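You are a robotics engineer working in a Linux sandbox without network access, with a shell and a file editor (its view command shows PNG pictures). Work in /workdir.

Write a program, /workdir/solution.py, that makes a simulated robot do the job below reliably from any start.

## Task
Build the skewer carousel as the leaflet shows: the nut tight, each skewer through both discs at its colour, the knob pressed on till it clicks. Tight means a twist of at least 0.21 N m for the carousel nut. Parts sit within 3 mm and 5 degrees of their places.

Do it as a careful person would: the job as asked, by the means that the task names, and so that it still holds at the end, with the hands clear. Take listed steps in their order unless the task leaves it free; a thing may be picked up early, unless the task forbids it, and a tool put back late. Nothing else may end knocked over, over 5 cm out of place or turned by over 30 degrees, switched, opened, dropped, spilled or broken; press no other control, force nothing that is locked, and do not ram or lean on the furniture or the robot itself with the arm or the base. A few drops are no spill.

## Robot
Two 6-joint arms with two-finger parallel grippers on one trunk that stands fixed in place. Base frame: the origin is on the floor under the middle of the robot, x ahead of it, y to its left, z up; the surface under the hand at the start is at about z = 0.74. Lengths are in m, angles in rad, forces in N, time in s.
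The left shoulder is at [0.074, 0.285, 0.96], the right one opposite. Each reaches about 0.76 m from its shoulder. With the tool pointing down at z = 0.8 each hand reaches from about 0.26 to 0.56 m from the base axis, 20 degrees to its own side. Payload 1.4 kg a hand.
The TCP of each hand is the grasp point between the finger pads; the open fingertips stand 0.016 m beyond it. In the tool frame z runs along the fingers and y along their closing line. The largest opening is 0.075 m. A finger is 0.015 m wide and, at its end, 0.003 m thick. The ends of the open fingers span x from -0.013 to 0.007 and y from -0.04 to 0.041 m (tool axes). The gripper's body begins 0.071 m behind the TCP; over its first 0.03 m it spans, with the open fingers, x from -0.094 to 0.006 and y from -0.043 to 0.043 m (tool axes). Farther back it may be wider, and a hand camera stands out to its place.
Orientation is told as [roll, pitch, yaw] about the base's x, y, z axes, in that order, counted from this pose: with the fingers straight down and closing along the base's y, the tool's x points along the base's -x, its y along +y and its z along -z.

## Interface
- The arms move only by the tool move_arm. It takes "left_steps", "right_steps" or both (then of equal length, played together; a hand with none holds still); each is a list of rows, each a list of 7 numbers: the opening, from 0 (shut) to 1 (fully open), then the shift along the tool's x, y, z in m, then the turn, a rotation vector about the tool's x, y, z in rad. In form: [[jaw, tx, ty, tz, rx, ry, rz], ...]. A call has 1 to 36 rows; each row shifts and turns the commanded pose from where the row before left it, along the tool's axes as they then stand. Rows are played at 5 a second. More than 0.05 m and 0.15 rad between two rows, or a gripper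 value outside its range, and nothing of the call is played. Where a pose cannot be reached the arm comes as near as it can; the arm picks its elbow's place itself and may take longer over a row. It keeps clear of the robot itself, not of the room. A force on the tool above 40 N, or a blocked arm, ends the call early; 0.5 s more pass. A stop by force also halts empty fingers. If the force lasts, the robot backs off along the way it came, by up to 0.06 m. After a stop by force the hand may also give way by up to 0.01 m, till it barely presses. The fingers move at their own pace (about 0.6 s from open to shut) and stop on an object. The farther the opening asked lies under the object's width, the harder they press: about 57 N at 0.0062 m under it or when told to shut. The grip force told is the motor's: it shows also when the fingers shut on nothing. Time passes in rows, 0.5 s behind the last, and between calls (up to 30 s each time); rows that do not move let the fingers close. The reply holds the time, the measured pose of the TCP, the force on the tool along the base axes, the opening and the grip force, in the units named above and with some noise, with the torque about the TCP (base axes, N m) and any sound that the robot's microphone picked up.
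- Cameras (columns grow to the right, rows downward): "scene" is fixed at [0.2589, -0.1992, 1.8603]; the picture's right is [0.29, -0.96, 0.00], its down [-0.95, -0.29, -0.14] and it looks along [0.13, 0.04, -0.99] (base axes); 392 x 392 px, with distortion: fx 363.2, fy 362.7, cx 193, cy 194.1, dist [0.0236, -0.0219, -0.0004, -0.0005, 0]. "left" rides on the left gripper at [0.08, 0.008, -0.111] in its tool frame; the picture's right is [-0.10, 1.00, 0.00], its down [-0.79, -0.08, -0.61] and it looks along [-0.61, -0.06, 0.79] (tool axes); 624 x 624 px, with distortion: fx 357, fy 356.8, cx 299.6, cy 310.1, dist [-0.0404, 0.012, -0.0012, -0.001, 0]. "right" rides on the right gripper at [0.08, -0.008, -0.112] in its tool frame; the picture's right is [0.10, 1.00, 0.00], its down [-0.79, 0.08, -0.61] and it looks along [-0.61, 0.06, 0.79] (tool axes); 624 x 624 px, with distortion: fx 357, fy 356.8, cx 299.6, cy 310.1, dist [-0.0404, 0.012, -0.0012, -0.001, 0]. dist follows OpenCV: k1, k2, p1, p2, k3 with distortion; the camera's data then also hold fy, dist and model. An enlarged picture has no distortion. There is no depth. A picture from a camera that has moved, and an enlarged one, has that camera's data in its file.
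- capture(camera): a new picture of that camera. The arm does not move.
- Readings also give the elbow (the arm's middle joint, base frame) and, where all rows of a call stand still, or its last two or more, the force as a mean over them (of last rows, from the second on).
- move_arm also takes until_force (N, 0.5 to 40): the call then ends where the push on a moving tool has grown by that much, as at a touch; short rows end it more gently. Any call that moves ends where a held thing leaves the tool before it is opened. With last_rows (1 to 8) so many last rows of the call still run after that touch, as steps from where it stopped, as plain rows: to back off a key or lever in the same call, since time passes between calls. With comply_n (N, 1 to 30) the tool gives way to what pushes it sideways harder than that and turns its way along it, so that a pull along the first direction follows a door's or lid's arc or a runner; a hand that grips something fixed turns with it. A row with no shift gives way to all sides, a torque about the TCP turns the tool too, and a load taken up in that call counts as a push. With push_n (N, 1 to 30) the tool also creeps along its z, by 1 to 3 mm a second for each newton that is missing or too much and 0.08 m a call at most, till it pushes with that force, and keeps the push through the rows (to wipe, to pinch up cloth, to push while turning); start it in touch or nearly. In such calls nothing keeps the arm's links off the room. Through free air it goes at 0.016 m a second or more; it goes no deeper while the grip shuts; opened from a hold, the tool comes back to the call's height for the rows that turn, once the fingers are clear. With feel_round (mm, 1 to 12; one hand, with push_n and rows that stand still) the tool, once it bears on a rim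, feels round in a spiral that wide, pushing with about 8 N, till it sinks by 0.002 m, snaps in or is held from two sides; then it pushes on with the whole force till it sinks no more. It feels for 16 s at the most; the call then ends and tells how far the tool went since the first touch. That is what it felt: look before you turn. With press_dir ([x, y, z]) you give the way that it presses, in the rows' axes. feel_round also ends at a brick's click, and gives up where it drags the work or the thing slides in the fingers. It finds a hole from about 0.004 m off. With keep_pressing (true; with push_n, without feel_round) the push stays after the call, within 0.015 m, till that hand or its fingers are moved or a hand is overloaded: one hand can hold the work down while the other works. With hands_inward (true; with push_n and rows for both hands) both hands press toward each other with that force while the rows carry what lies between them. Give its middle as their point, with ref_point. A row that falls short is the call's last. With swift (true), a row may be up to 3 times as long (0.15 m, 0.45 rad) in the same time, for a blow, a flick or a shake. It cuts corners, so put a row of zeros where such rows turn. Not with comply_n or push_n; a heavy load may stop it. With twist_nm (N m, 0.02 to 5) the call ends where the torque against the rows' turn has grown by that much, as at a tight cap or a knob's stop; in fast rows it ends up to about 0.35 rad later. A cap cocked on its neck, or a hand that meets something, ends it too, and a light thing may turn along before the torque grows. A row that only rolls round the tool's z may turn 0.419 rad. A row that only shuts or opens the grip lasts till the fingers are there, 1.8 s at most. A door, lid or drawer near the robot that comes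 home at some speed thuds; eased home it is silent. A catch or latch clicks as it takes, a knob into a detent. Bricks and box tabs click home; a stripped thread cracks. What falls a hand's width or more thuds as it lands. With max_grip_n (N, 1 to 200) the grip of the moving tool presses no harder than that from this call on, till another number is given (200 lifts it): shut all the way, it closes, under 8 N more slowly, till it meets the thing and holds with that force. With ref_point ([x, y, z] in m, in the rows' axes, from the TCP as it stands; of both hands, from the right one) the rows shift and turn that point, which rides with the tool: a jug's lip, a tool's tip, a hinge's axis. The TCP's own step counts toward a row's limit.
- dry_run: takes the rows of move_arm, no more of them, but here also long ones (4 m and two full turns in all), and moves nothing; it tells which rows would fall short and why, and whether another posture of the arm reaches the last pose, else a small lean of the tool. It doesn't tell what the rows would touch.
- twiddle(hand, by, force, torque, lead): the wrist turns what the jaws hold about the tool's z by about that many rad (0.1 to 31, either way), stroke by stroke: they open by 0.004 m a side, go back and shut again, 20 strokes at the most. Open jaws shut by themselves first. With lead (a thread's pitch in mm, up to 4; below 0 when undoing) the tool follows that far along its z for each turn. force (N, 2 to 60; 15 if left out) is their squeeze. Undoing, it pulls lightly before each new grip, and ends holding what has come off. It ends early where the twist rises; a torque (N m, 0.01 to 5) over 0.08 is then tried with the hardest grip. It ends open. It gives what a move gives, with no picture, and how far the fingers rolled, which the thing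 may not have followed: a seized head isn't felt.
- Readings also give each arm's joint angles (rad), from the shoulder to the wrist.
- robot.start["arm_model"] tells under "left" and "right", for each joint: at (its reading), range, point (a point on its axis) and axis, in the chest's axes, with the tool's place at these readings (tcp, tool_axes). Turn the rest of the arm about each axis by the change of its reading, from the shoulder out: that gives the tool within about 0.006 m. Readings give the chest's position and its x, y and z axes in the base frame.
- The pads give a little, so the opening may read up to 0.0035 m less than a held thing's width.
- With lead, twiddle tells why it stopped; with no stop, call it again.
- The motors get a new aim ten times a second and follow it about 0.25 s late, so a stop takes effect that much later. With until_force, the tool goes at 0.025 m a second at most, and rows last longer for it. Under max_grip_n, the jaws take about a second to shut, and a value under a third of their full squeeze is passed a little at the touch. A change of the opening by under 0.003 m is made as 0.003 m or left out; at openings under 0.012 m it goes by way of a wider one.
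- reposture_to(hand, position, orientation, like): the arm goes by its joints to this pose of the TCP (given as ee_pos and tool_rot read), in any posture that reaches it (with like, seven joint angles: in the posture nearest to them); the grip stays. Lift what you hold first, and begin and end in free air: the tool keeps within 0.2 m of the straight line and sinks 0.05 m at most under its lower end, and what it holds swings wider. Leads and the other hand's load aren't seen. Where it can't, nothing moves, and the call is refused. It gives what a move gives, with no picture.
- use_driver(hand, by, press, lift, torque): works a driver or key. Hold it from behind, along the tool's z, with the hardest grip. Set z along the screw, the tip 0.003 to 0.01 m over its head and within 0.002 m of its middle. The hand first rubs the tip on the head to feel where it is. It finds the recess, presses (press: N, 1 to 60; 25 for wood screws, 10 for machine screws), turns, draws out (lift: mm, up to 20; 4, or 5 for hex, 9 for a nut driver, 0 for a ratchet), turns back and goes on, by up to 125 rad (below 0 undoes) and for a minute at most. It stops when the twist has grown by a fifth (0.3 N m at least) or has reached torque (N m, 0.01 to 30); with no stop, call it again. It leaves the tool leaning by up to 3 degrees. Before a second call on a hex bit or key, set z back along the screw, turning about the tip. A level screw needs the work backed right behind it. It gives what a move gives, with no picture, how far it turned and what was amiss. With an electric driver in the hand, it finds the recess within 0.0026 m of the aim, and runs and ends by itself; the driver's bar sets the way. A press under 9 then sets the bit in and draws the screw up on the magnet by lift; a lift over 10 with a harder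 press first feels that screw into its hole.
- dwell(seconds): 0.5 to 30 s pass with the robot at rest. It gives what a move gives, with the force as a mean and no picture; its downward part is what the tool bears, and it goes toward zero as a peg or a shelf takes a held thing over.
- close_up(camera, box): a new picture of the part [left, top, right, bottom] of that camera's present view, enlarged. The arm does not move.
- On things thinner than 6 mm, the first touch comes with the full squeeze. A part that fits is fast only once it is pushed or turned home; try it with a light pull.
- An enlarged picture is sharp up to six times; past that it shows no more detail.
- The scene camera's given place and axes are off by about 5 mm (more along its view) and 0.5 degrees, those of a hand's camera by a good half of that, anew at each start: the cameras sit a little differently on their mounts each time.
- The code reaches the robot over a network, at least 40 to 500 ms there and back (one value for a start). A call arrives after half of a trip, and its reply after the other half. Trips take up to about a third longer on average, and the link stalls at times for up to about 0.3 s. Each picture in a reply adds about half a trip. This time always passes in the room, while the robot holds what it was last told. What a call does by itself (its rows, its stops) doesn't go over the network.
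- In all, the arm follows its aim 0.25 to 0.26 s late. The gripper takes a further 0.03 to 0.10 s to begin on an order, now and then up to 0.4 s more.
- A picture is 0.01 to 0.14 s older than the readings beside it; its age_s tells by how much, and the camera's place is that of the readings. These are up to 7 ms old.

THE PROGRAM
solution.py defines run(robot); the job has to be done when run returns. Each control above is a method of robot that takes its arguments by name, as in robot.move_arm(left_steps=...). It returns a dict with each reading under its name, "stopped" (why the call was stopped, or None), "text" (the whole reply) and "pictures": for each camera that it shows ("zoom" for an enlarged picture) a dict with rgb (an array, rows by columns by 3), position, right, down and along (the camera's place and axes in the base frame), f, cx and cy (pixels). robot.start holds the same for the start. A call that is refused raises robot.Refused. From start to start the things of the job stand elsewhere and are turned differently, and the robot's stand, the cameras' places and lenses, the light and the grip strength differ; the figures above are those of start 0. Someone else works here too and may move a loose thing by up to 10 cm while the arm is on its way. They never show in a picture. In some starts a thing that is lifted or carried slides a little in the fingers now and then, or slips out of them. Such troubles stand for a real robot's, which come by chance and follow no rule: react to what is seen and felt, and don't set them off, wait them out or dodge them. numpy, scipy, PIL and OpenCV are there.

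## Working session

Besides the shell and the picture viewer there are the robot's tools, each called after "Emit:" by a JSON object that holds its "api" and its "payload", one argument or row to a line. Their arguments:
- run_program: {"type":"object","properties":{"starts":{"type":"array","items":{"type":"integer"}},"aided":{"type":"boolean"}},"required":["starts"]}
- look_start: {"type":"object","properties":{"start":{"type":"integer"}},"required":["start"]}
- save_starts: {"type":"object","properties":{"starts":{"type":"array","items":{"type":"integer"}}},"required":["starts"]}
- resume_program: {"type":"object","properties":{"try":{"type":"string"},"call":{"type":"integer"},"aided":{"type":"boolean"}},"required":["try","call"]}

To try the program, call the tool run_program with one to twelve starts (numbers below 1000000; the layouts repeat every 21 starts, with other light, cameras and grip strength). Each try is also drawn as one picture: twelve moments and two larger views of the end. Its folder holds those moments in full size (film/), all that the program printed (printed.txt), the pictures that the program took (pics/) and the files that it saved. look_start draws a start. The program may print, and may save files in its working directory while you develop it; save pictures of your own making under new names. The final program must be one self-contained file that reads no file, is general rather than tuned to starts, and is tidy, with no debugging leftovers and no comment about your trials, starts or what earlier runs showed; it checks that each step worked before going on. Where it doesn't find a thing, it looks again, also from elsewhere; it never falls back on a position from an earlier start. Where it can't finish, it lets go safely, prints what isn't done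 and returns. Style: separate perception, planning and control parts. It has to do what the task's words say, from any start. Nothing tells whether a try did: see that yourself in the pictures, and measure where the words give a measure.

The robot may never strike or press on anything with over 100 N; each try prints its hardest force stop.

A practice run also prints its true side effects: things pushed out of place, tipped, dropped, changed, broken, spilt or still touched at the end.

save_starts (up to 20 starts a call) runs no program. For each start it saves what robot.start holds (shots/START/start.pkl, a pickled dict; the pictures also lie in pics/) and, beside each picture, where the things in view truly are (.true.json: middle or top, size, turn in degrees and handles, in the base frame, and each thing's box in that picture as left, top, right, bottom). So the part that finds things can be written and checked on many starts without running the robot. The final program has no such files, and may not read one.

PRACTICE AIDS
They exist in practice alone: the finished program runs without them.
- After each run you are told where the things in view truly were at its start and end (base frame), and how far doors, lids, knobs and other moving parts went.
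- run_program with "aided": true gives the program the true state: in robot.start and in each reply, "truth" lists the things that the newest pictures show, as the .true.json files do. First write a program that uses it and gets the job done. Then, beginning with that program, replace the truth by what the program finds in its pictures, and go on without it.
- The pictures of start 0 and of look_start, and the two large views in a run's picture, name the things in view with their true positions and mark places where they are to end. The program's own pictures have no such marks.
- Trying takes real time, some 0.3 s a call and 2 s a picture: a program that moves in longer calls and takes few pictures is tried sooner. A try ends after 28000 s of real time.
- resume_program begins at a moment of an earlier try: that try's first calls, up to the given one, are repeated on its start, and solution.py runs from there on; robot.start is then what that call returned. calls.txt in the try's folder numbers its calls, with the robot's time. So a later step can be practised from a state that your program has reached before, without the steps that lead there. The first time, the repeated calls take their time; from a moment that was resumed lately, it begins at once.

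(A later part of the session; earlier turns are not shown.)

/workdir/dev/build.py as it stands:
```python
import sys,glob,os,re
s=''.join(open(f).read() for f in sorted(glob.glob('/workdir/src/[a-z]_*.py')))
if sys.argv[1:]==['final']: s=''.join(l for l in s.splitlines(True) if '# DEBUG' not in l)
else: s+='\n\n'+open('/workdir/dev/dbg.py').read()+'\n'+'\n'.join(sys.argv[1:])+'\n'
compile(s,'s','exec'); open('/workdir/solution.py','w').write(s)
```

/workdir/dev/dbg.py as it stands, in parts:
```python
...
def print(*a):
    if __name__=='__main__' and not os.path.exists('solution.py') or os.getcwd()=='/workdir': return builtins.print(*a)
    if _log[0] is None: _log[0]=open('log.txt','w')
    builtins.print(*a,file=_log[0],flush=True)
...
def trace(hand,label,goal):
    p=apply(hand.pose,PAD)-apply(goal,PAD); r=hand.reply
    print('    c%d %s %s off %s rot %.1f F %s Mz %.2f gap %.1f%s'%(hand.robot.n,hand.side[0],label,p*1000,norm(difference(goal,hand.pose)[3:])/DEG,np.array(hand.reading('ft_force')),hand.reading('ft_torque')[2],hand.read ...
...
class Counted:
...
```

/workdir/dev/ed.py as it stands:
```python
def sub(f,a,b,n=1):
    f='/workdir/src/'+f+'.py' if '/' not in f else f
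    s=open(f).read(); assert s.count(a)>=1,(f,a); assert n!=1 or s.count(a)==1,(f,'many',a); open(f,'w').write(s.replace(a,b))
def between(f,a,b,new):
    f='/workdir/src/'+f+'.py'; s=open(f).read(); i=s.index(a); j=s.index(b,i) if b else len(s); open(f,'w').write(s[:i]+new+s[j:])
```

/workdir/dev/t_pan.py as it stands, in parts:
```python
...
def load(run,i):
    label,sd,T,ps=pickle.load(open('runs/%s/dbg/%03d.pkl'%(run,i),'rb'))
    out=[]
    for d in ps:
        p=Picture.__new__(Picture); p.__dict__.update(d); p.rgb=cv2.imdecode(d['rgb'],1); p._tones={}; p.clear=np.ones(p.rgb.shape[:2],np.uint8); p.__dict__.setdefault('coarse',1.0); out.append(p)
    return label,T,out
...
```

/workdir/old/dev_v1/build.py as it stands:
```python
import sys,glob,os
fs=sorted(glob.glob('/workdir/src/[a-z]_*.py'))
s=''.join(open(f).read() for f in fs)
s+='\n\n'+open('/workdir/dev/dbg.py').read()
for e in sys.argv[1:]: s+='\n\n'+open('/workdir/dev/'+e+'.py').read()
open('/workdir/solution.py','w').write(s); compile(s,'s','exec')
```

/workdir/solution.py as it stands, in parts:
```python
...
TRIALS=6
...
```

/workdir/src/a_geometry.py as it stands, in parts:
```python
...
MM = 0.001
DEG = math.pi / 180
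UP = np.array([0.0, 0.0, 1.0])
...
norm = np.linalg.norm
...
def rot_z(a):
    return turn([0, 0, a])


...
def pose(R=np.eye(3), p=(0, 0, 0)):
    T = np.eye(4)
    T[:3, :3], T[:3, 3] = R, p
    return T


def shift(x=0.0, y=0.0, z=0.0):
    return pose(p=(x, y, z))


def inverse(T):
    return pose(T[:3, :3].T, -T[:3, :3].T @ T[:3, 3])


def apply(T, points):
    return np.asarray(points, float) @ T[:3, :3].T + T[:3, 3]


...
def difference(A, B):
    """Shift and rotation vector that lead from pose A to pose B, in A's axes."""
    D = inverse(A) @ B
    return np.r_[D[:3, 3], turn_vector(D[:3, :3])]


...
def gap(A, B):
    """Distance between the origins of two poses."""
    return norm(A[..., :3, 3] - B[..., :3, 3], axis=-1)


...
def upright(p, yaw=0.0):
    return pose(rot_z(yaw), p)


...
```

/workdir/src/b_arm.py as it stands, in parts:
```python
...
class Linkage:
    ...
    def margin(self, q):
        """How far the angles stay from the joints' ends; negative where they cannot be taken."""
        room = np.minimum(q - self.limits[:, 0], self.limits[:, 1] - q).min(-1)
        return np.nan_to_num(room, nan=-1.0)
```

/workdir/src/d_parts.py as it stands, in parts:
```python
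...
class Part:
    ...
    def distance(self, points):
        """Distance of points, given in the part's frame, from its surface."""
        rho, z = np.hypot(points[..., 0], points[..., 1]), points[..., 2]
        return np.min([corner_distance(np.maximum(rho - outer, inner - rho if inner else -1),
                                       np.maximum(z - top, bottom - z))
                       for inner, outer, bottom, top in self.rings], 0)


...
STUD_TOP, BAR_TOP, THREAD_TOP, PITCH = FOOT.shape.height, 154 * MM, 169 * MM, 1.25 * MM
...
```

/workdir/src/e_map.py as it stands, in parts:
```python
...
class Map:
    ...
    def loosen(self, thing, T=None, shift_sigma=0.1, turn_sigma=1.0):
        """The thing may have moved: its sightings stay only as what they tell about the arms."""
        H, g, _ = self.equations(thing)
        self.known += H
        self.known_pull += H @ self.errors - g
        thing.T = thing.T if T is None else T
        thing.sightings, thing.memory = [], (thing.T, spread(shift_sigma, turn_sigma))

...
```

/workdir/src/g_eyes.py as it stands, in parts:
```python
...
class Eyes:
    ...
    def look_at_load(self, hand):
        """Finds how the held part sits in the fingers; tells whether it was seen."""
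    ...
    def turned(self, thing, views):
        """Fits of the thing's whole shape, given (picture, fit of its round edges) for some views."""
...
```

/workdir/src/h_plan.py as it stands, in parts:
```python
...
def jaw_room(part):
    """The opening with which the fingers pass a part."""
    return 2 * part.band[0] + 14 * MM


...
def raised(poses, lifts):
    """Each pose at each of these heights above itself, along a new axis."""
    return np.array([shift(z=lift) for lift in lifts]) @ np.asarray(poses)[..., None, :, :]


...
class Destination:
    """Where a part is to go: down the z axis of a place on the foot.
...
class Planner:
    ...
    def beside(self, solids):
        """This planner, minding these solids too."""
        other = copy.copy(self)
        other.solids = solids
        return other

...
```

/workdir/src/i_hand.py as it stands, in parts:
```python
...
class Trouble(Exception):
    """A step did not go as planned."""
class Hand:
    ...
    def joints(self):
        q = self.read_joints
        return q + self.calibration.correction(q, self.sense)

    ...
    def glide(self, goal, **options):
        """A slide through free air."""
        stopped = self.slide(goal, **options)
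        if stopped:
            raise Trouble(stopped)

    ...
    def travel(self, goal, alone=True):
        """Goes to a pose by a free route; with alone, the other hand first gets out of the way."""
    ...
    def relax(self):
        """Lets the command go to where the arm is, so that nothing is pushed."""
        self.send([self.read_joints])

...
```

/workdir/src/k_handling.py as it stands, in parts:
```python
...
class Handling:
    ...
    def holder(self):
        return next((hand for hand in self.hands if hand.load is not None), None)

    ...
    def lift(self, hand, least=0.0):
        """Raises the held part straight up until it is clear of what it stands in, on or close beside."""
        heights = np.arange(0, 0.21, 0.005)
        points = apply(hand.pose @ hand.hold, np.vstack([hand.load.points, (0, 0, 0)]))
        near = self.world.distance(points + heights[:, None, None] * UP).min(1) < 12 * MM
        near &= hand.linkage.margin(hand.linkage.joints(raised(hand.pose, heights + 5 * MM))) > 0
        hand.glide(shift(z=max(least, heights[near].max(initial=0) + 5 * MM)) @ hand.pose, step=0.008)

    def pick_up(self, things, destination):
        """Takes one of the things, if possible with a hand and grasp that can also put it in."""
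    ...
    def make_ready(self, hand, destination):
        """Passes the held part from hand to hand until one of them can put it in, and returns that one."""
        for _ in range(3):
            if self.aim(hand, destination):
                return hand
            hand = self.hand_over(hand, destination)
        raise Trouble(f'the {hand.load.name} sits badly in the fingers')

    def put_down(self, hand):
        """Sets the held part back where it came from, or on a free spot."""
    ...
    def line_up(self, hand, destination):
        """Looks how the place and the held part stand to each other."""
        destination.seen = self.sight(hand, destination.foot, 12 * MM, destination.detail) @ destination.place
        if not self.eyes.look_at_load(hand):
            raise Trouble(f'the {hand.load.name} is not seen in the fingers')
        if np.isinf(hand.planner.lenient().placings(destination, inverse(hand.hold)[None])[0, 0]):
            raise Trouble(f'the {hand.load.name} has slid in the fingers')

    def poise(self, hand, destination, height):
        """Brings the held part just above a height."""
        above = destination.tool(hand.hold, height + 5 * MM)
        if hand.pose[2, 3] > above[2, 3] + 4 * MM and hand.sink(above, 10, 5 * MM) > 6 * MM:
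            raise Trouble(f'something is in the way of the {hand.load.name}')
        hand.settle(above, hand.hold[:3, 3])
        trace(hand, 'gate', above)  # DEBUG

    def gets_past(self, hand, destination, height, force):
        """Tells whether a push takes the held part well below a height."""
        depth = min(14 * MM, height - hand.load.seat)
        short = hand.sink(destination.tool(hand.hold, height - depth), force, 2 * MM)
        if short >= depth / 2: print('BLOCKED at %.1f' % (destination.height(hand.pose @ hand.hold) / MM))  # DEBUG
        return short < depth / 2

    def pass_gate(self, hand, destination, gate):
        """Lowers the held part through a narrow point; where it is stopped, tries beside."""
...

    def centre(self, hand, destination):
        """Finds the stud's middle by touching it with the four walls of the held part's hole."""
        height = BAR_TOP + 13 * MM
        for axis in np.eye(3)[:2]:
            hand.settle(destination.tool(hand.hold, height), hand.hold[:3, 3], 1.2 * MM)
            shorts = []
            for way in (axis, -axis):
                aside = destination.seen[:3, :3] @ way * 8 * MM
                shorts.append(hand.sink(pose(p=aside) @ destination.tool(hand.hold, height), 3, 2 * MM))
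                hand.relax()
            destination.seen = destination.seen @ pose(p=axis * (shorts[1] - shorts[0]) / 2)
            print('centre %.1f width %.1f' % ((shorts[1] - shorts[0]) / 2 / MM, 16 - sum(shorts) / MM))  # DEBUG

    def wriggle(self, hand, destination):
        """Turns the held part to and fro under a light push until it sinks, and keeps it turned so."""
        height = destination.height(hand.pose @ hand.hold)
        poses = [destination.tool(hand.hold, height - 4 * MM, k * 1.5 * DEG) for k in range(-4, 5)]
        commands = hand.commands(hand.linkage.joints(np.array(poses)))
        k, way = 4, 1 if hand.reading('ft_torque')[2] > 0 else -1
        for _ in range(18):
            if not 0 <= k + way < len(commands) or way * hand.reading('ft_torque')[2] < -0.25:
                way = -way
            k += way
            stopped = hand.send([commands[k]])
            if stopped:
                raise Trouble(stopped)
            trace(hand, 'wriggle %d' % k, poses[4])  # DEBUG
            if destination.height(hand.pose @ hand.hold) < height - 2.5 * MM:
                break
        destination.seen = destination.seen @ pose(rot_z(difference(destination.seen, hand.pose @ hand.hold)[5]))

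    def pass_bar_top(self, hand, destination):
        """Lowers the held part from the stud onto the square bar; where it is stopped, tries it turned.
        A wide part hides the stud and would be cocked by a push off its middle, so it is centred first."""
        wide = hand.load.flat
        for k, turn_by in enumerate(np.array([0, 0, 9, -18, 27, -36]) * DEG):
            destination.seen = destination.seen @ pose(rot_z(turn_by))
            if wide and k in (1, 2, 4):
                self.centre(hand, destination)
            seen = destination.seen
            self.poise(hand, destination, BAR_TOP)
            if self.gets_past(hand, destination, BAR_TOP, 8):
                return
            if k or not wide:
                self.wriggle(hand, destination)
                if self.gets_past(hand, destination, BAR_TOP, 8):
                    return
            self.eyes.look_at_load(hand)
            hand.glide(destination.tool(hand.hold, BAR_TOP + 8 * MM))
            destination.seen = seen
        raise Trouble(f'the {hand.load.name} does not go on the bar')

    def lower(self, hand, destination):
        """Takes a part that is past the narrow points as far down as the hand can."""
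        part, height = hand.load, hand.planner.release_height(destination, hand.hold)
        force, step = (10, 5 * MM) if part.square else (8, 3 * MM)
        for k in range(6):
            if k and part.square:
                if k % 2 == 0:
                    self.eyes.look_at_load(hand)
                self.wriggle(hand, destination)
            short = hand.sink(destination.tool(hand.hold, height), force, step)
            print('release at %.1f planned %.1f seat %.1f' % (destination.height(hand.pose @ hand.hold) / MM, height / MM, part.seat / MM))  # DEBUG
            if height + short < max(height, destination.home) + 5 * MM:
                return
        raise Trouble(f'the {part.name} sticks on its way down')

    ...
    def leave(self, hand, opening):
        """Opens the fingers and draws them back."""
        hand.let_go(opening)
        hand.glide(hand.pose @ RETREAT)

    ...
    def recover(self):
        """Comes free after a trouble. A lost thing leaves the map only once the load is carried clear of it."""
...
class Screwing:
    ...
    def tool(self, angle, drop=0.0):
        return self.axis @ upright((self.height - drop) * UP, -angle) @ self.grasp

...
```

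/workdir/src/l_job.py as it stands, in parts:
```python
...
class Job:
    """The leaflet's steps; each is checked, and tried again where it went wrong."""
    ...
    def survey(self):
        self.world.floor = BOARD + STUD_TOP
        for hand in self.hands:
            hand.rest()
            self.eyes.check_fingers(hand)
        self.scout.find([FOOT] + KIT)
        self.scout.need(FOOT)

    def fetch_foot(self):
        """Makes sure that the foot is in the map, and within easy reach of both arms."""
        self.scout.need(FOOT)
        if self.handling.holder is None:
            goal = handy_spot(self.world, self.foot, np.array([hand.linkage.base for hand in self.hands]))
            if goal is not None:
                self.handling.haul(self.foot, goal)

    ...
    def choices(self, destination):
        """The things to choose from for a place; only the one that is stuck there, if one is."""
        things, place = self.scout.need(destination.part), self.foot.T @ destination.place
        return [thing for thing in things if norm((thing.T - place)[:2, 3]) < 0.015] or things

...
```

```bash
cd /workdir && sed -n 374,420p runs/064_start2107/log.txt | cut -c1-200; echo ------; sed -n 272,345p runs/064_start23/log.txt | cut -c1-200; sed -n 485,500p runs/064_start2107/calls.txt | cut -c1-250
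```

```text
    c445 l travel off [-3.5  3.1 -8.3] rot 1.8 F [ 1.6 -1.2 -3.4] Mz -0.01 gap 31.3
  [99 c447 l] look foot 0.67 tilt 0.1 err [-8.4  4.3 -0.2] yaw -1.5 true tilt 0 change [-0.1  0.3 -0.1] [-0.1  0.  -1. ]
  [100 c448 l] load drip pan 0.65 tilt 1.6 err [-7.9  2.7 -0.6] yaw -1.5 true tilt 2 change [-0.  -0.1  0. ] [-0. -0. -0.]
    c449 l sink off [-0.6  1.6  0.9] rot 0.5 F [-1.9  0.8 -2.1] Mz 0.03 gap 31.3
    c450 l gate off [-0.1  0.4  0.3] rot 0.2 F [-0.6 -0.4 -0.2] Mz 0.03 gap 31.3
    c451 l sink off [-0.3 -0.1  0.9] rot 0.2 F [-0.8  1.2 -0.6] Mz 0.01 gap 31.3
    c452 l sink off [ 0.5 -0.2  0.9] rot 0.3 F [-3.6  0.8 -2.8] Mz 0.03 gap 31.3
    c453 l gate off [-0.1  0.4 -0.5] rot 0.3 F [ 2.4 -1.3 -1. ] Mz 0.03 gap 31.3
    c454 l sink off [-1.1 -0.7 15.8] rot 0.4 F [ 0.7  0.4 -1.6] Mz 0.00 gap 31.3 STOP
    c455 l sink off [-1.8 -1.7 14.6] rot 0.9 F [-1.7  2.1  0.7] Mz 0.06 gap 31.3 STOP
BLOCKED at 154.6
  [101 c456 l] load drip pan 0.67 tilt 0.9 err [-8.3  2.2  0.1] yaw -1.6 true tilt 1 change [ 0.1  0.2 -0. ] [0. 0. 0.]
    c462 l sink off [-9.1  3.2 -2.6] rot 1.0 F [ 2.8 -3.  -1.3] Mz 0.01 gap 31.3 STOP
    c463 l sink off [-5.8  2.8 -3.6] rot 1.7 F [ 1.1 -2.  -1. ] Mz 0.04 gap 31.3 STOP
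    c464 l sink off [-5.4  3.1 -5.4] rot 1.4 F [ 1.3 -1.3 -0.2] Mz 0.00 gap 31.3
    c466 l sink off [ 8.1  1.5 -8. ] rot 1.9 F [-2.5  2.4 -1.2] Mz 0.02 gap 31.3 STOP
    c467 l sink off [ 7.1  0.5 -7.8] rot 1.5 F [ 1.1 -1.1  1.9] Mz 0.02 gap 31.3 STOP
centre 1.8 width -0.8
    c473 l sink off [-2.6 -5.6 -1.2] rot 0.8 F [-0.1 -1.  -1.4] Mz -0.03 gap 31.3 STOP
    c474 l sink off [-3.7 -5.2 -2.4] rot 1.0 F [ 0.3 -0.5 -0.7] Mz -0.03 gap 31.3 STOP
    c476 l sink off [-1.7 10.9 -3.6] rot 1.1 F [-2.   0.9 -1.7] Mz 0.00 gap 31.3 STOP
    c477 l sink off [-3.4  3.2 -3.2] rot 1.1 F [-2.   1.9 -2.6] Mz -0.02 gap 31.3
    c478 l sink off [-1.1  2.4 -2.6] rot 1.1 F [-2.4  2.5 -2.5] Mz -0.03 gap 31.3
centre -1.7 width 6.5
    c483 l gate off [-1.2  0.5 -1.6] rot 0.4 F [-2.3  0.8 -1. ] Mz 0.04 gap 31.3
    c484 l sink off [-3.5  0.2 15.2] rot 1.1 F [-1.  -0.4 -0.4] Mz -0.04 gap 31.3 STOP
    c485 l sink off [-3.5  0.  14.3] rot 1.0 F [0.2 0.3 5.2] Mz 0.06 gap 31.3 STOP
BLOCKED at 154.3
    c486 l wriggle 5 off [-2.3  0.4  2.2] rot 1.3 F [-5.6  6.9 11.5] Mz 0.00 gap 31.3
    c487 l wriggle 6 off [-2.2  0.5 -1.6] rot 2.8 F [ 0.3 -0.1  1.2] Mz 0.01 gap 31.3
    c488 l sink off [-1.8  1.   5.6] rot 0.6 F [-0.6 -0.6  0.6] Mz 0.05 gap 31.3 STOP
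    c489 l sink off [-2.7  0.4  5. ] rot 0.5 F [ 1.1 -1.1  2.1] Mz 0.08 gap 31.3 STOP
  [102 c490 l] load drip pan 0.65 tilt 2.8 err [-9.2  2.4 -0.5] yaw -2.4 true tilt 3 change [-0.7  0.6  0.1] [ 1.9  1.9 -0. ]
  [103 c493 l] slid drip pan 0.57 tilt 7.3 err [-6.   1.7  5.6] yaw -2.2 true tilt 8 change [ 1.4 -1.4 -0.2] [-6.9 -6.3  2.7]
RESULT 2 s0 1w calls 38 swing 7.2 e [ 2.2 -1.2  0. ] -4.1
  [104 c494 l] load drip pan 0.57 tilt 7.2 err [-5.9  1.6  5.8] yaw -2.2 true tilt 8 change [-0.1 -0.1  0. ] [-0. -0. -0.]
    c496 l travel off [ 44.9 -22.9  61.3] rot 15.3 F [ 0.1 14.7 23.1] Mz 0.04 gap 31.1
RESULT 2 s0 1w after: the arm fell short
    c501 l travel off [-2.3  3.  -6.3] rot 1.6 F [ 2.6 -2.5 -1.9] Mz 0.07 gap 31.1
  [105 c503 l] look foot 0.10 tilt 7.3 err [ -6.2 162.5 -11.2] yaw -7.5 true tilt 0 change [ 12.5   2.  -10.3] [ 7.3 -1.4 -1.5]
  [106 c504 l] load drip pan 0.65 tilt 1.5 err [-9.   4.5 -0.9] yaw -3.4 true tilt 1 change [-0.2 -0.2  0.1] [-2.  -0.6  0. ]
  [107 c507 l] load drip pan 0.66 tilt 1.8 err [-9.   3.6  0.6] yaw -3.1 true tilt 2 change [ 0. -0.  0.] [-0. -0.  0.]
RESULT 2 s1 T:the foot is not where it was calls 4 swing 0.0 e [ 2.2 -1.2  0. ] -4.1
  [108 c508 l] load drip pan 0.65 tilt 1.8 err [-8.9  3.6  0.7] yaw -3.1 true tilt 2 change [-0.  0.  0.] [-0.  0.  0.]
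    c509 l travel off [-6.4 -0.1  0.7] rot 1.7 F [-2.7  4.3  0.3] Mz 0.01 gap 30.8
    c514 l sink off [ 3.  -4.4 50.6] rot 1.7 F [ 0.7 -0.8  0.5] Mz 0.00 gap 30.6 STOP
    c515 l sink off [  6.4 -12.9  42.4] rot 4.5 F [ 2.3 -4.3 -0.7] Mz 0.01 gap 30.8 STOP
------
RESULT 0 s2 FAIL calls 55 swing 4.6 e [2.3 1.1 0. ] -3.1
  [85 c287 l] load drip pan 0.59 tilt 2.5 err [-4.9  2.9  1.7] yaw 1.3 true tilt 3 change [ 0.   0.1 -0. ] [ 0. -0. -0.]
    c289 l travel off [-4.4  1.1 -4.4] rot 1.7 F [-2.5  5.2 -1.2] Mz -0.07 gap 31.2
    c292 l sink off [ 1.  -0.4  2.7] rot 0.4 F [-0.3 -0.4  2.4] Mz 0.02 gap 31.2
    c293 l sink off [2.3 0.  1.6] rot 1.0 F [-3.   1.   3.7] Mz 0.08 gap 31.2
pick drip pan left direct  cost 0.4 lean 50 at [394.9 -91.4 750.2] tilt 1
    c297 l travel off [-0.3  0.9 -2.9] rot 0.6 F [ 1.5 -1.5 -0.5] Mz 0.05 gap 46.2
  [86 c298 l] look drip pan 0.72 tilt 0.7 err [-6.6  1.8  1.4] yaw 1.1 true tilt 0 change [-1.   1.2 -0.8] [ 0.6  0.7 -1.1]
  [87 c300 l] look drip pan 0.61 tilt 0.7 err [-6.8  1.9  0.9] yaw 1.0 true tilt 0 change [-0.1  0.2 -0.5] [ 0.   0.  -0.1]
    c302 l sink off [ 1.2 -0.1 -0.3] rot 0.1 F [-3.1  1.7  2.7] Mz 0.02 gap 46.2
    c305 l shut off [ 0.4 -0.5 -0.1] rot 0.3 F [ 0.3 -1.6 -0.2] Mz 0.07 gap 31.0
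  [88 c307 l] load drip pan 0.70 tilt 1.4 err [-6.1 -0.4  2.7] yaw 0.9 true tilt 2 change [-1.2 -2.8  1.5] [ 0.1 -0.1  0. ]
    c308 l travel off [-6.3  2.6 -7.8] rot 2.4 F [ 2.4 -1.7 -0.9] Mz -0.04 gap 31.0
  [89 c310 l] look foot 0.76 tilt 0.2 err [-6.8  5.3  1.1] yaw -1.6 true tilt 0 change [-1.3  0.5  1.1] [-0.1  0.1  0.3]
  [90 c311 l] load drip pan 0.69 tilt 2.4 err [-3.4  5.1 -0.5] yaw 1.4 true tilt 2 change [ 0.4 -0.1 -0.3] [ 0.   0.1 -0. ]
    c312 l sink off [0.2 0.2 1. ] rot 0.3 F [-1.4  0.4 -1. ] Mz -0.03 gap 31.0
    c316 l gate off [ 1.  -0.4  0.7] rot 0.3 F [ 0.9  0.8 -1.2] Mz -0.02 gap 31.0
    c317 l sink off [-0.3 -0.1  1.4] rot 0.0 F [ 0.1 -0.4  0.8] Mz 0.00 gap 31.0
    c318 l sink off [-0.9  0.3 -0.1] rot 0.2 F [ 0.7 -0.5  0.3] Mz 0.03 gap 31.0
    c319 l gate off [ 0.5 -0.4  0.2] rot 0.2 F [-2.8  2.7 -0.8] Mz -0.03 gap 31.0
    c320 l sink off [ 1.4 -2.4 13.4] rot 0.7 F [-5.7  1.5  3. ] Mz 0.08 gap 31.0 STOP
    c321 l sink off [ 1.6 -2.2 12.9] rot 0.8 F [-6.4  2.2  5.7] Mz 0.09 gap 31.0 STOP
BLOCKED at 152.9
  [91 c322 l] load drip pan 0.69 tilt 0.8 err [-3.3  4.5 -1.3] yaw 1.9 true tilt 1 change [-0.3  0.1  0.1] [ 0.4  1.2 -0. ]
    c328 l sink off [-9.9  0.6 -1.4] rot 0.7 F [ 2.  -0.6 -0.7] Mz -0.06 gap 31.0 STOP
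    c329 l sink off [-5.2  0.6 -4.5] rot 1.7 F [-3.2  0.9 -4.3] Mz -0.03 gap 31.0
    c330 l sink off [-3.6  1.3 -3.5] rot 0.9 F [-3.4  2.1 -3.2] Mz -0.02 gap 31.0
    c331 l sink off [-5.5  0.8 -4.8] rot 1.7 F [ 0.7 -0.8 -0.9] Mz -0.02 gap 31.0 STOP
    c333 l sink off [ 7.4  1.  -7.9] rot 2.4 F [-0.7 -0.1 -0.9] Mz -0.04 gap 31.0 STOP
    c334 l sink off [ 5.6 -0.1 -7.4] rot 2.1 F [ 1.3  0.  -2.2] Mz -0.05 gap 31.0 STOP
    c335 l sink off [ 5.8  0.2 -7.2] rot 1.6 F [ 0.   0.7 -2.7] Mz 0.05 gap 31.0 STOP
centre 1.2 width 1.6
    c341 l sink off [-3.5 -8.3 -1.9] rot 1.2 F [ 1.2 -0.3 -1.9] Mz -0.04 gap 31.0 STOP
    c342 l sink off [-3.9 -7.8 -3.2] rot 1.0 F [ 1.8 -0.1 -1.9] Mz -0.05 gap 31.0 STOP
    c344 l sink off [-2.7  8.9 -3.3] rot 0.6 F [ 1.7 -0.5 -3.1] Mz 0.04 gap 31.0 STOP
    c345 l sink off [-3.   2.8 -3.2] rot 1.0 F [-0.4  1.4 -5.4] Mz -0.04 gap 31.0
    c346 l sink off [-1.4  0.9 -1.5] rot 0.7 F [-0.2  0.6  1.5] Mz -0.05 gap 31.0
    c347 l sink off [-1.3  1.1 -2. ] rot 0.5 F [ 0.6 -0.4 -1.4] Mz 0.01 gap 31.0
centre -3.4 width 4.9
    c352 l gate off [-0.1  0.3 -0.9] rot 0.3 F [-0.7  1.  -3. ] Mz 0.00 gap 31.0
    c353 l sink off [-0.3  0.5 14.3] rot 0.1 F [ 0.1  0.9 -1.3] Mz 0.03 gap 31.0 STOP
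    c354 l sink off [ 0.1  0.4 13.5] rot 0.2 F [-5.7  1.8  4. ] Mz 0.09 gap 31.0 STOP
BLOCKED at 153.6
    c355 l wriggle 5 off [0.9 0.6 3.1] rot 1.9 F [-11.6   6.5  11.6] Mz 0.11 gap 31.0
    c356 l wriggle 6 off [0.8 0.7 2.3] rot 2.9 F [-12.7   5.   14.8] Mz 0.14 gap 31.0
    c357 l wriggle 7 off [1.3 0.8 3. ] rot 4.4 F [-9.3  5.1  9.8] Mz 0.08 gap 31.0
    c358 l wriggle 8 off [ 1.2  0.2 -0. ] rot 5.7 F [ 0.1  0.2 -0.3] Mz -0.02 gap 31.0
    c359 l sink off [-0.1 -1.   3.4] rot 0.3 F [-0.8  2.  -1.6] Mz 0.00 gap 31.0 STOP
    c360 l sink off [ 0.1 -0.7  2.7] rot 0.4 F [-5.6  2.8  2.3] Mz 0.07 gap 31.0 STOP
  [92 c361 l] load drip pan 0.70 tilt 2.7 err [-4.2  2.8 -1.1] yaw 2.1 true tilt 2 change [-0.7  0.4 -0. ] [0.9 2.3 0. ]
  [93 c364 l] slid drip pan 0.32 tilt 3.5 err [-7.8  3.6  2.8] yaw 5.6 true tilt 5 change [-3.1  0.6 -1.8] [ -4.7 -12.3  -0.6]
RESULT 0 s0 1w calls 43 swing 3.8 e [2.3 1.1 0. ] -3.1
    c366 l travel off [-5.7  3.5 -5.7] rot 2.0 F [ 0.9 -0.7 -0.8] Mz -0.01 gap 30.8
  [94 c368 l] look foot 0.22 tilt 5.6 err [ 97.5 -31.3 -28.3] yaw -2.4 true tilt 0 change [ 45.5  -5.5 -27.8] [ 1.7  5.2 -7.6]
  [95 c369 l] slid drip pan 0.35 tilt 10.8 err [-11.1   6.   -1. ] yaw 5.5 true tilt 10 change [-4.1  0.7 -1.8] [ -4.4 -12.   -0.6]
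  [96 c372 l] slid drip pan 0.61 tilt 8.4 err [-4.2  3.8  0.9] yaw 6.9 true tilt 9 change [ 5.9 -1.5 -0. ] [0.2 1.  1.5]
RESULT 1 s0 T:the foot is not where it was calls 4 swing 0.0 e [ 2.3 -1.   0. ] -3.1
  [97 c373 l] load drip pan 0.62 tilt 8.4 err [-4.6  3.8  1. ] yaw 6.8 true tilt 9 change [-0. -0. -0.] [-0.  0. -0.]
    c374 l travel off [-3.8  5.4 -3.2] rot 1.8 F [ 0.2  1.1 -0.6] Mz 0.00 gap 30.8
    c376 l sink off [ 1.2 -1.7  1.7] rot 0.1 F [-1.9  1.7  2.3] Mz 0.01 gap 30.8
    c377 l sink off [ 1.  -1.4  1. ] rot 0.2 F [-1.3  2.9  3.1] Mz 0.01 gap 30.8
pick drip pan left direct  cost 0.4 lean 50 at [394.1 -92.  749.4] tilt 1
    c381 l travel off [-0.2  0.5 -2.5] rot 0.5 F [ 0.6 -1.6 -0.7] Mz 0.06 gap 46.0
  [98 c382 l] look drip pan 0.70 tilt 0.7 err [-6.3  1.1  1.6] yaw 4.7 true tilt 0 change [-0.9  0.6  0.2] [ 0.   0.3 -2.3]
  [99 c384 l] look drip pan 0.62 tilt 0.7 err [-6.6  1.1  1. ] yaw 3.9 true tilt 0 change [-0.2 -0.2 -0.6] [-0.   0.  -0.8]
    c387 l sink off [ 0.2 -0.4  0.9] rot 0.3 F [-1.3  2.6  2.7] Mz 0.00 gap 46.0
    c389 l shut off [ 0.7 -1.4 -0.2] rot 0.4 F [-0.6  0.7  2.6] Mz -0.01 gap 31.0
  [100 c391 l] load drip pan 0.70 tilt 1.5 err [-6.5 -0.8  2.9] yaw 4.4 true tilt 2 change [ 1.8 -1.3  0.8] [0.1 0.  0. ]
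    c392 l travel off [-4.9  1.9 -6.3] rot 2.3 F [ 1.6 -2.4  0. ] Mz -0.08 gap 31.0
  [101 c394 l] look foot 0.23 tilt 2.6 err [ 36.5 -18.3  12.4] yaw 6.2 true tilt 0 change [-3.3  2.7 12.4] [-1.7 -2.1  1. ]
  [102 c395 l] load drip pan 0.66 tilt 2.4 err [-3.5  3.6 -0.4] yaw 4.0 true tilt 2 change [ 0.4 -0.2 -0.2] [ 0.1  0.1 -0. ]
  [103 c398 l] load drip pan 0.66 tilt 3.6 err [-3.9  3.3  0.9] yaw 3.9 true tilt 3 change [-0.1  0.   0. ] [-0. -0. -0.]
RESULT 1 s1 T:the foot is not where it was calls 14 swing 0.0 e [ 2.3 -1.   0. ] -3.1
    c399 l travel off [-5.5  2.8 -6.2] rot 2.3 F [-0.2  0.  -1.5] Mz -0.06 gap 31.0
485 913.5 s move_arm
486 914.6 s move_arm
487 915.8 s move_arm
488 917.5 s move_arm
489 919.3 s move_arm
490 919.7 s close_up
491 921.3 s move_arm
492 923.8 s move_arm
493 924.2 s close_up
494 925.0 s close_up
495 926.6 s reposture_to
496 934.0 s move_arm
497 935.2 s move_arm
498 936.3 s move_arm
499 937.4 s move_arm
500 938.6 s reposture_to
```

```bash
cd /workdir && cat dev/tr.sh; for r in 05 06; do cat runs/${r}*_start*/log.txt runs/${r}*_start*/printed.txt 2>/dev/null | grep -a "^Trouble" ; done | sed 's/.*": //' | sort | uniq -c | sort -rn | head -40; ls runs | wc -l; ls runs | tail -50 | tr '\n' ' '
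```

```text
for d in /workdir/runs/$1*; do echo "== $(basename $d) $(tail -1 $d/printed.txt) blocks $(grep -c BLOCKED $d/log.txt)"; grep -A1 "Trouble\|HEARD\|TEXT\|Traceback\|HANDOVER" $d/log.txt | grep "Trouble\|at call\|HEARD\|TEXT\|Traceback\|HANDOVER" | cut -c1-${2:-170} | uniq; done
     21 no hand can take the red skewer
     16 FORCED: the held thing left the tool
      7 no hand can take the green skewer
      7 no brass collar is to be seen
      6 no red skewer is to be seen
      6 no free route
      2 the drip pan does not go on the bar
      2 stopped in row 1 (left hand): the held thing left the tool; the commanded pose is now the measured one
      1 the nut is not where it was
      1 the foot is not where it was
      1 the drip pan is not where it was
      1 stopped in row 4 (left hand): the held thing left the tool; the commanded pose is now the measured one
115
042_start26 042_start27 042_start53 043_start23 043_start28 043_start29 043_start31 043_start34 044_start23 045_start23 046_start23 047_start23 048_start23 049_start23 050_start23 051_start23 052_start34 053_start42 053_start44 053_start48 053_start54 053_start55 054_start48 055_start42 056_start55 057_start35 057_start37 057_start38 057_start39 057_start40 058_start102 058_start84 058_start90 058_start96 058_start97 061_start1016 061_start1024 061_start1025 061_start1034 061_start97 062_start20 062_start2101 062_start2103 062_start2105 062_start2107 063_start1034 063_start2107 064_start1034 064_start2107 064_start23 
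```

```bash
cd /workdir && cat dev/blocks.py; for r in 054 055 056 057 059 060 061; do python3 dev/blocks.py $r 2>/dev/null; done | cut -c1-220
```

```text
import sys,glob,re
for pat in sys.argv[1:]:
  for f in sorted(glob.glob('/workdir/runs/%s*/log.txt'%pat)):
    out=[];cur=[];fy=ly=''
    for l in open(f):
        m=re.search(r'\] (look foot|load [a-z ]+|slid [a-z ]+) [01]\.\d\d.*yaw (\S+)',l)
        if m:
            if 'foot' in m[1]: fy=m[2]
            else: ly=m[2]
        if l.startswith('BLOCKED'): cur.append(('s' if 'still' in l else '')+'%.0f'%float(l.split()[-1])+('(%s/%s)'%(fy,ly) if not cur and 140<float(l.split()[-1])<162 else ''))
        if l.startswith('DONE') and cur: out.append(' '.join(l.split()[2:-6]).replace('put ','').replace('the ','')[:14]+':'+','.join(cur[:6])); cur=[]
    print(f[14:-8],' | '.join(out))
054_start48 
055_start42 
056_start55 
057_start35 nut:190,190,189 | red skewer 2:131 | green skewer 1:132 | green skewer 3:131 | green skewer 4:132
057_start37 drip pan:154(2.2/-0.7),154 | green skewer 4:131
057_start38 nut:189,190,190 | red skewer 2:132 | red skewer 4:131,132,131,132,132 | knob:190,190
057_start39 short spacer:153(2.6/1.2) | red skewer 1:130
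057_start40 drip pan:188,188,188 | brass collar:154(-0.4/0.2) | nut:189
061_start1016 green skewer 1:131,132,131 | green skewer 2:132 | green skewer 4:132
061_start1024 
061_start1025 
061_start1034 drip pan:150(-0.8/0.2),152,150,157,152,158 | short spacer:154(2.7/0.3)
061_start97 long spacer:154(-0.8/-6.0) | nut:190,191,190 | red skewer 2:132 | knob:190,190
```

```bash
cd /workdir && cp -r src src_bak_064 && cat dev/ed.py && cd dev && python3 - <<'EOF'
from ed import *
between('k_handling','    def lift(self, hand, least=0.0):','    def pick_up(self','''    def lift(self, hand, least=0.0):
        """Raises the held part straight up until it is clear of what it stands in, on or close beside.
        Along the shaft it goes in short steps, and a part that binds there is let go."""
        part, start, heights = hand.load, hand.pose, np.arange(0, 0.21, 0.004)
        points = apply(start @ hand.hold, np.vstack([part.points, (0, 0, 0)])) + heights[:, None, None] * UP
        near = self.world.distance(points).min(1) < 12 * MM
        near &= hand.linkage.margin(hand.linkage.joints(raised(start, heights + 4 * MM))) > 0
        threaded = near & (self.world.distance(points[:, -1], fixtures=False) < 0)
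        for height in heights[threaded] + 4 * MM:
            hand.glide(shift(z=height) @ start)
            trace(hand, 'lift', shift(z=height) @ start)  # DEBUG
            if gap(hand.pose, shift(z=height) @ start) > 10 * MM:
                self.leave(hand, jaw_room(part))
                raise Trouble(f'the {part.name} binds on the shaft')
        hand.glide(shift(z=max(least, heights[near].max(initial=0) + 5 * MM)) @ start, step=0.008)

''')
EOF
cd .. && sed -n '/def lift/,/def pick_up/p' src/k_handling.py
```

```text
def sub(f,a,b,n=1):
    f='/workdir/src/'+f+'.py' if '/' not in f else f
    s=open(f).read(); assert s.count(a)>=1,(f,a); assert n!=1 or s.count(a)==1,(f,'many',a); open(f,'w').write(s.replace(a,b))
def between(f,a,b,new):
    f='/workdir/src/'+f+'.py'; s=open(f).read(); i=s.index(a); j=s.index(b,i) if b else len(s); open(f,'w').write(s[:i]+new+s[j:])
    def lift(self, hand, least=0.0):
        """Raises the held part straight up until it is clear of what it stands in, on or close beside.
        Along the shaft it goes in short steps, and a part that binds there is let go."""
        part, start, heights = hand.load, hand.pose, np.arange(0, 0.21, 0.004)
        points = apply(start @ hand.hold, np.vstack([part.points, (0, 0, 0)])) + heights[:, None, None] * UP
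        near = self.world.distance(points).min(1) < 12 * MM
        near &= hand.linkage.margin(hand.linkage.joints(raised(start, heights + 4 * MM))) > 0
        threaded = near & (self.world.distance(points[:, -1], fixtures=False) < 0)
        for height in heights[threaded] + 4 * MM:
            hand.glide(shift(z=height) @ start)
            trace(hand, 'lift', shift(z=height) @ start)  # DEBUG
            if gap(hand.pose, shift(z=height) @ start) > 10 * MM:
                self.leave(hand, jaw_room(part))
                raise Trouble(f'the {part.name} binds on the shaft')
        hand.glide(shift(z=max(least, heights[near].max(initial=0) + 5 * MM)) @ start, step=0.008)

    def pick_up(self, things, destination):
```

```bash
cd /workdir/dev && python3 - <<'EOF'
from ed import *
sub('k_handling','''        threaded = near & (self.world.distance(points[:, -1], fixtures=False) < 0)
''','''        threaded = np.logical_and.accumulate(near & (self.world.distance(points[:, -1], fixtures=False) < 0))
''')
between('k_handling','    def centre(self, hand, destination):','    def wriggle(self','')
between('k_handling','    def pass_bar_top(self, hand, destination):','    def lower(self','''    def pass_bar_top(self, hand, destination):
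        """Lowers the held part from the stud onto the square bar. Where it is stopped, the bar's tapered end
        has drawn it to the middle, so it is wriggled right there; after that it is tried turned."""
        for turn_by in np.array([0, 0, 9, -18, 27, -36]) * DEG:
            destination.seen = destination.seen @ pose(rot_z(turn_by))
            self.poise(hand, destination, BAR_TOP)
            if self.gets_past(hand, destination, BAR_TOP, 8):
                return
            hand.relax()
            seen = destination.seen = destination.seen @ shift(*difference(destination.seen, hand.pose @ hand.hold)[:2])
            self.wriggle(hand, destination)
            if self.gets_past(hand, destination, BAR_TOP, 8):
                return
            self.eyes.look_at_load(hand)
            hand.glide(destination.tool(hand.hold, BAR_TOP + 8 * MM))
            destination.seen = seen
        raise Trouble(f'the {hand.load.name} does not go on the bar')

''')
EOF
cat > /workdir/dev/exp_bar2.py <<'EOF'
def experiment(job):
    h=job.handling; job.survey(); job.fetch_foot(); rng=np.random.default_rng(int(job.foot.T[0,3]*1e6))
    leave=h.leave
    def fake(hand,opening): hand.relax(); print('JAM')
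    for trial in range(TRIALS):
        a=rng.uniform(0,6.28); m=rng.uniform(1,3)*MM; e=(m*math.cos(a),m*math.sin(a),0); y=rng.choice([-1,1])*rng.uniform(3,8)*DEG
        part=PARTS[trial*len(PARTS)//TRIALS]
        d=Destination(part,job.foot); r='?'; n=job.robot.n; h1=None
        try:
            job.fetch_foot()
            if h.holder is not None and h.holder.load is not part: h.put_down(h.holder)
            hand=h.holder
            if hand is None: hand=h.pick_up(job.choices(d),d); hand=h.make_ready(hand,d); h0=hand.hold
            hand.travel(d.foot.T @ shift(z=d.hover) @ inverse(hand.hold)); h.line_up(hand,d)
            h.pass_gate(hand,d,d.gates[0]); d.seen=d.seen@upright(e,y); h1=hand.hold; n=job.robot.n
            h.pass_bar_top(hand,d); r='ok %d'%(job.robot.n-n); n=job.robot.n
            d.deep=max(d.deep,0.121); hand.planner.release_height=lambda d,hold: d.deep
            h.lower(hand,d); r+=' lowered %d'%(job.robot.n-n)
        except Trouble as t:
            r+=' T:'+str(t)[:40]
            if h1 is None:
                print('RESULT',trial,r); h.recover(); continue
        job.world.loosen(job.foot,None,2*MM,1.5*DEG)
        h.eyes.look_at_load(hand); s1=norm(difference(h1,hand.hold)[3:])/DEG; h1=hand.hold; jams=0
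        h.leave=fake
        for k in range(5):
            try: hand.relax(); h.lift(hand); break
            except Trouble as t: jams+=1; h.eyes.look_at_load(hand)
        h.leave=leave
        h.eyes.look_at_load(hand)
        print('RESULT',trial,part.name,r,'swing %.1f'%s1,'| jams',jams,'swing %.1f'%(norm(difference(h1,hand.hold)[3:])/DEG),'| e',np.array(e)*1000,'%.1f'%(y/DEG))
        if jams==5: return
        if norm(difference(h0,hand.hold)[3:])>5*DEG: h.put_down(hand)
def run(robot):
    job=Job(Counted(robot))
    try: experiment(job)
    except Exception: print(traceback.format_exc())
EOF
cd /workdir && python3 dev/build.py "$(cat dev/exp_bar2.py)" TRIALS=14 "PARTS=[PAN,SILVER_DISC]" && python3 -c "import solution" && grep -n "wide\b\|\.flat" src/*.py
```

```text
src/d_parts.py:24:        self.square, self.flat = bool(shape.lines or shape.bar), shape.radius > 0.05
src/f_search.py:92:            elif not part.flat:
src/f_search.py:147:    if part.flat or (part.shape.height > 3 * part.shape.radius and tilt_of(hint) < 0.1):
src/g_eyes.py:67:        With much slack, or where a wide shape fits poorly, it is also tried nearer, farther and tilted."""
src/h_plan.py:20:    for lean in np.arange(-60 if part.flat else -175, 61 if part.flat else 181, 5) * DEG:
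src/h_plan.py:360:        live = np.flatnonzero(np.isfinite(cost))
src/j_scout.py:58:            top, level = (rider, TABLE + T[2, 3]) if rider.flat else (top, level)
src/j_scout.py:69:        slack = 0.045 if part.flat else 0.012 if part in SKEWERS and tilt_of(hint) < 0.1 else 0.018
src/j_scout.py:153:                        if thing.part.flat and thing not in self.missing and not self.study(thing):
```

Emit:
{"api": "run_program", "payload": {
  "starts": [2107,23,1034,37],
  "aided": true
}}

```text
start 2107: the program ran to its end; ended at 698 s after 344 calls; force stops 0; side effects: carousel pan is still touched; picture: runs/065_start2107/film.png
truly, at the start (base frame, m): carousel foot middle [0.529, 0.033, 0.835], turned 177.0 degrees; drip pan middle [0.379, -0.23, 0.758], turned 176.0 degrees; short spacer middle [0.387, 0.381, 0.756], turned 154.0 degrees; silver skewer disc middle [0.538, 0.248, 0.758], turned -90.0 degrees; long spacer middle [0.608, 0.383, 0.778], turned -157.0 degrees; black skewer disc middle [0.372, 0.248, 0.758], turned -90.0 degrees; brass collar middle [0.346, 0.447, 0.751], turned -115.0 degrees; red skewer middle [0.348, -0.343, 0.809], turned -95.0 degrees; green skewer middle [0.419, -0.35, 0.809], turned -95.0 degrees; red skewer middle [0.384, -0.347, 0.809], turned -95.0 degrees; green skewer middle [0.527, -0.36, 0.809], turned -95.0 degrees; red skewer middle [0.455, -0.353, 0.809], turned -95.0 degrees; green skewer middle [0.563, -0.364, 0.809], turned -95.0 degrees; red skewer middle [0.491, -0.357, 0.809], turned -95.0 degrees; green skewer middle [0.599, -0.367, 0.809], turned -95.0 degrees; carousel nut middle [0.555, -0.151, 0.755], turned -13.0 degrees
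truly, at the end (base frame, m): carousel foot middle [0.4, 0.011, 0.835], turned 176.0 degrees; drip pan middle [0.4, 0.011, 0.954], turned 176.0 degrees; short spacer middle [0.387, 0.381, 0.756], turned 154.0 degrees; silver skewer disc middle [0.538, 0.248, 0.758], turned -90.0 degrees; long spacer middle [0.608, 0.383, 0.778], turned -157.0 degrees; black skewer disc middle [0.372, 0.248, 0.758], turned -90.0 degrees; brass collar middle [0.346, 0.447, 0.751], turned -115.0 degrees; red skewer middle [0.348, -0.343, 0.809], turned -95.0 degrees; green skewer middle [0.419, -0.35, 0.809], turned -95.0 degrees; red skewer middle [0.384, -0.347, 0.809], turned -95.0 degrees; green skewer middle [0.527, -0.36, 0.809], turned -95.0 degrees; red skewer middle [0.455, -0.353, 0.809], turned -95.0 degrees; green skewer middle [0.563, -0.364, 0.809], turned -95.0 degrees; red skewer middle [0.491, -0.357, 0.809], turned -95.0 degrees; green skewer middle [0.599, -0.367, 0.809], turned -95.0 degrees; carousel nut middle [0.555, -0.151, 0.755], turned -13.0 degrees

start 23: the program ran to its end; ended at 1127 s after 599 calls; force stops 0; side effects: carousel lower is still touched; picture: runs/065_start23/film.png
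truly, at the start (base frame, m): carousel foot middle [0.505, 0.136, 0.835], turned 6.0 degrees; drip pan middle [0.399, -0.089, 0.758], turned -90.0 degrees; short spacer middle [0.379, 0.47, 0.756], turned 173.0 degrees; silver skewer disc middle [0.525, 0.34, 0.758], turned -91.0 degrees; long spacer middle [0.6, 0.441, 0.778], turned -131.0 degrees; black skewer disc middle [0.359, 0.342, 0.758], turned -91.0 degrees; brass collar middle [0.348, 0.536, 0.752], turned 47.0 degrees; red skewer middle [0.337, -0.237, 0.809], turned -90.0 degrees; green skewer middle [0.409, -0.236, 0.809], turned -90.0 degrees; red skewer middle [0.373, -0.236, 0.809], turned -90.0 degrees; green skewer middle [0.517, -0.236, 0.809], turned -90.0 degrees; red skewer middle [0.445, -0.236, 0.809], turned -90.0 degrees; green skewer middle [0.553, -0.236, 0.809], turned -90.0 degrees; red skewer middle [0.481, -0.236, 0.809], turned -90.0 degrees; green skewer middle [0.589, -0.235, 0.809], turned -90.0 degrees; carousel nut middle [0.591, -0.054, 0.755], turned 143.0 degrees
truly, at the end (base frame, m): carousel foot middle [0.266, 0.165, 0.835], turned -6.0 degrees; drip pan middle [0.4, -0.092, 0.758], turned -97.0 degrees; short spacer middle [0.379, 0.47, 0.756], turned 173.0 degrees; silver skewer disc middle [0.265, 0.165, 0.955], turned -103.0 degrees; long spacer middle [0.6, 0.441, 0.778], turned -131.0 degrees; black skewer disc middle [0.359, 0.342, 0.758], turned -91.0 degrees; brass collar middle [0.348, 0.536, 0.752], turned 47.0 degrees; red skewer middle [0.337, -0.237, 0.809], turned -90.0 degrees; green skewer middle [0.409, -0.236, 0.809], turned -90.0 degrees; red skewer middle [0.373, -0.236, 0.809], turned -90.0 degrees; green skewer middle [0.517, -0.236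, 0.809], turned -90.0 degrees; red skewer middle [0.445, -0.236, 0.809], turned -90.0 degrees; green skewer middle [0.553, -0.236, 0.809], turned -90.0 degrees; red skewer middle [0.481, -0.236, 0.809], turned -90.0 degrees; green skewer middle [0.589, -0.235, 0.809], turned -90.0 degrees; carousel nut middle [0.591, -0.054, 0.755], turned 143.0 degrees

start 1034: the program ran to its end; ended at 872 s after 633 calls; force stops 0; side effects: carousel pan is still touched; picture: runs/065_start1034/film.png
truly, at the start (base frame, m): carousel foot middle [0.472, 0.022, 0.835], turned -89.0 degrees; drip pan middle [0.384, -0.214, 0.758], turned -6.0 degrees; short spacer middle [0.305, 0.438, 0.748], turned 68.0 degrees; silver skewer disc middle [0.544, 0.242, 0.758], turned -99.0 degrees; long spacer middle [0.602, 0.36, 0.778], turned 53.0 degrees; black skewer disc middle [0.38, 0.267, 0.758], turned -99.0 degrees; brass collar middle [0.407, 0.379, 0.755], turned 97.0 degrees; red skewer middle [0.345, -0.354, 0.809], turned -89.0 degrees; green skewer middle [0.417, -0.352, 0.809], turned -89.0 degrees; red skewer middle [0.381, -0.353, 0.809], turned -89.0 degrees; green skewer middle [0.524, -0.35, 0.809], turned -89.0 degrees; red skewer middle [0.452, -0.351, 0.809], turned -89.0 degrees; green skewer middle [0.56, -0.349, 0.809], turned -89.0 degrees; red skewer middle [0.488, -0.351, 0.809], turned -89.0 degrees; green skewer middle [0.596, -0.348, 0.809], turned -89.0 degrees; carousel nut middle [0.614, -0.137, 0.755], turned 27.0 degrees
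truly, at the end (base frame, m): carousel foot middle [0.356, 0.023, 0.835], turned -93.0 degrees; drip pan middle [0.358, 0.019, 0.956], turned -4.0 degrees; short spacer middle [0.305, 0.438, 0.748], turned 68.0 degrees; silver skewer disc middle [0.544, 0.242, 0.758], turned -99.0 degrees; long spacer middle [0.602, 0.36, 0.778], turned 53.0 degrees; black skewer disc middle [0.38, 0.267, 0.758], turned -99.0 degrees; brass collar middle [0.407, 0.379, 0.755], turned 97.0 degrees; red skewer middle [0.345, -0.354, 0.809], turned -89.0 degrees; green skewer middle [0.417, -0.352, 0.809], turned -89.0 degrees; red skewer middle [0.381, -0.353, 0.809], turned -89.0 degrees; green skewer middle [0.524, -0.35, 0.809], turned -89.0 degrees; red skewer middle [0.453, -0.351, 0.809], turned -89.0 degrees; green skewer middle [0.56, -0.349, 0.809], turned -89.0 degrees; red skewer middle [0.489, -0.351, 0.809], turned -89.0 degrees; green skewer middle [0.596, -0.348, 0.809], turned -89.0 degrees; carousel nut middle [0.614, -0.137, 0.755], turned 27.0 degrees

start 37: the program ran to its end; ended at 1469 s after 751 calls; force stops 0; side effects: carousel foot is still touched; carousel lower is still touched; picture: runs/065_start37/film.png
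truly, at the start (base frame, m): carousel foot middle [0.489, 0.046, 0.835], turned -92.0 degrees; drip pan middle [0.39, -0.205, 0.758], turned 7.0 degrees; short spacer middle [0.364, 0.427, 0.756], turned 3.0 degrees; silver skewer disc middle [0.57, 0.261, 0.758], turned -91.0 degrees; long spacer middle [0.602, 0.378, 0.778], turned -67.0 degrees; black skewer disc middle [0.404, 0.264, 0.758], turned -91.0 degrees; brass collar middle [0.525, 0.453, 0.753], turned -3.0 degrees; red skewer middle [0.387, -0.344, 0.809], turned -87.0 degrees; green skewer middle [0.459, -0.34, 0.809], turned -87.0 degrees; red skewer middle [0.423, -0.342, 0.809], turned -87.0 degrees; green skewer middle [0.567, -0.334, 0.809], turned -87.0 degrees; red skewer middle [0.495, -0.338, 0.809], turned -87.0 degrees; green skewer middle [0.603, -0.332, 0.809], turned -87.0 degrees; red skewer middle [0.531, -0.336, 0.809], turned -87.0 degrees; green skewer middle [0.639, -0.33, 0.809], turned -87.0 degrees; carousel nut middle [0.693, -0.114, 0.747], turned 98.0 degrees
truly, at the end (base frame, m): carousel foot middle [0.203, 0.106, 0.792], turned -107.0 degrees; drip pan middle [0.391, -0.201, 0.758], turned -30.0 degrees; short spacer middle [0.364, 0.427, 0.756], turned 3.0 degrees; silver skewer disc middle [0.105, 0.5, 1.02], turned 3.0 degrees; long spacer middle [0.602, 0.378, 0.778], turned -67.0 degrees; black skewer disc middle [0.404, 0.264, 0.758], turned -91.0 degrees; brass collar middle [0.525, 0.453, 0.753], turned -3.0 degrees; red skewer middle [0.387, -0.344, 0.809], turned -87.0 degrees; green skewer middle [0.459, -0.34, 0.809], turned -87.0 degrees; red skewer middle [0.423, -0.342, 0.809], turned -87.0 degrees; green skewer middle [0.567, -0.334, 0.809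], turned -87.0 degrees; red skewer middle [0.495, -0.338, 0.809], turned -87.0 degrees; green skewer middle [0.603, -0.332, 0.809], turned -87.0 degrees; red skewer middle [0.531, -0.336, 0.809], turned -87.0 degrees; green skewer middle [0.639, -0.33, 0.809], turned -87.0 degrees; carousel nut middle [0.693, -0.114, 0.747], turned 98.0 degrees
```

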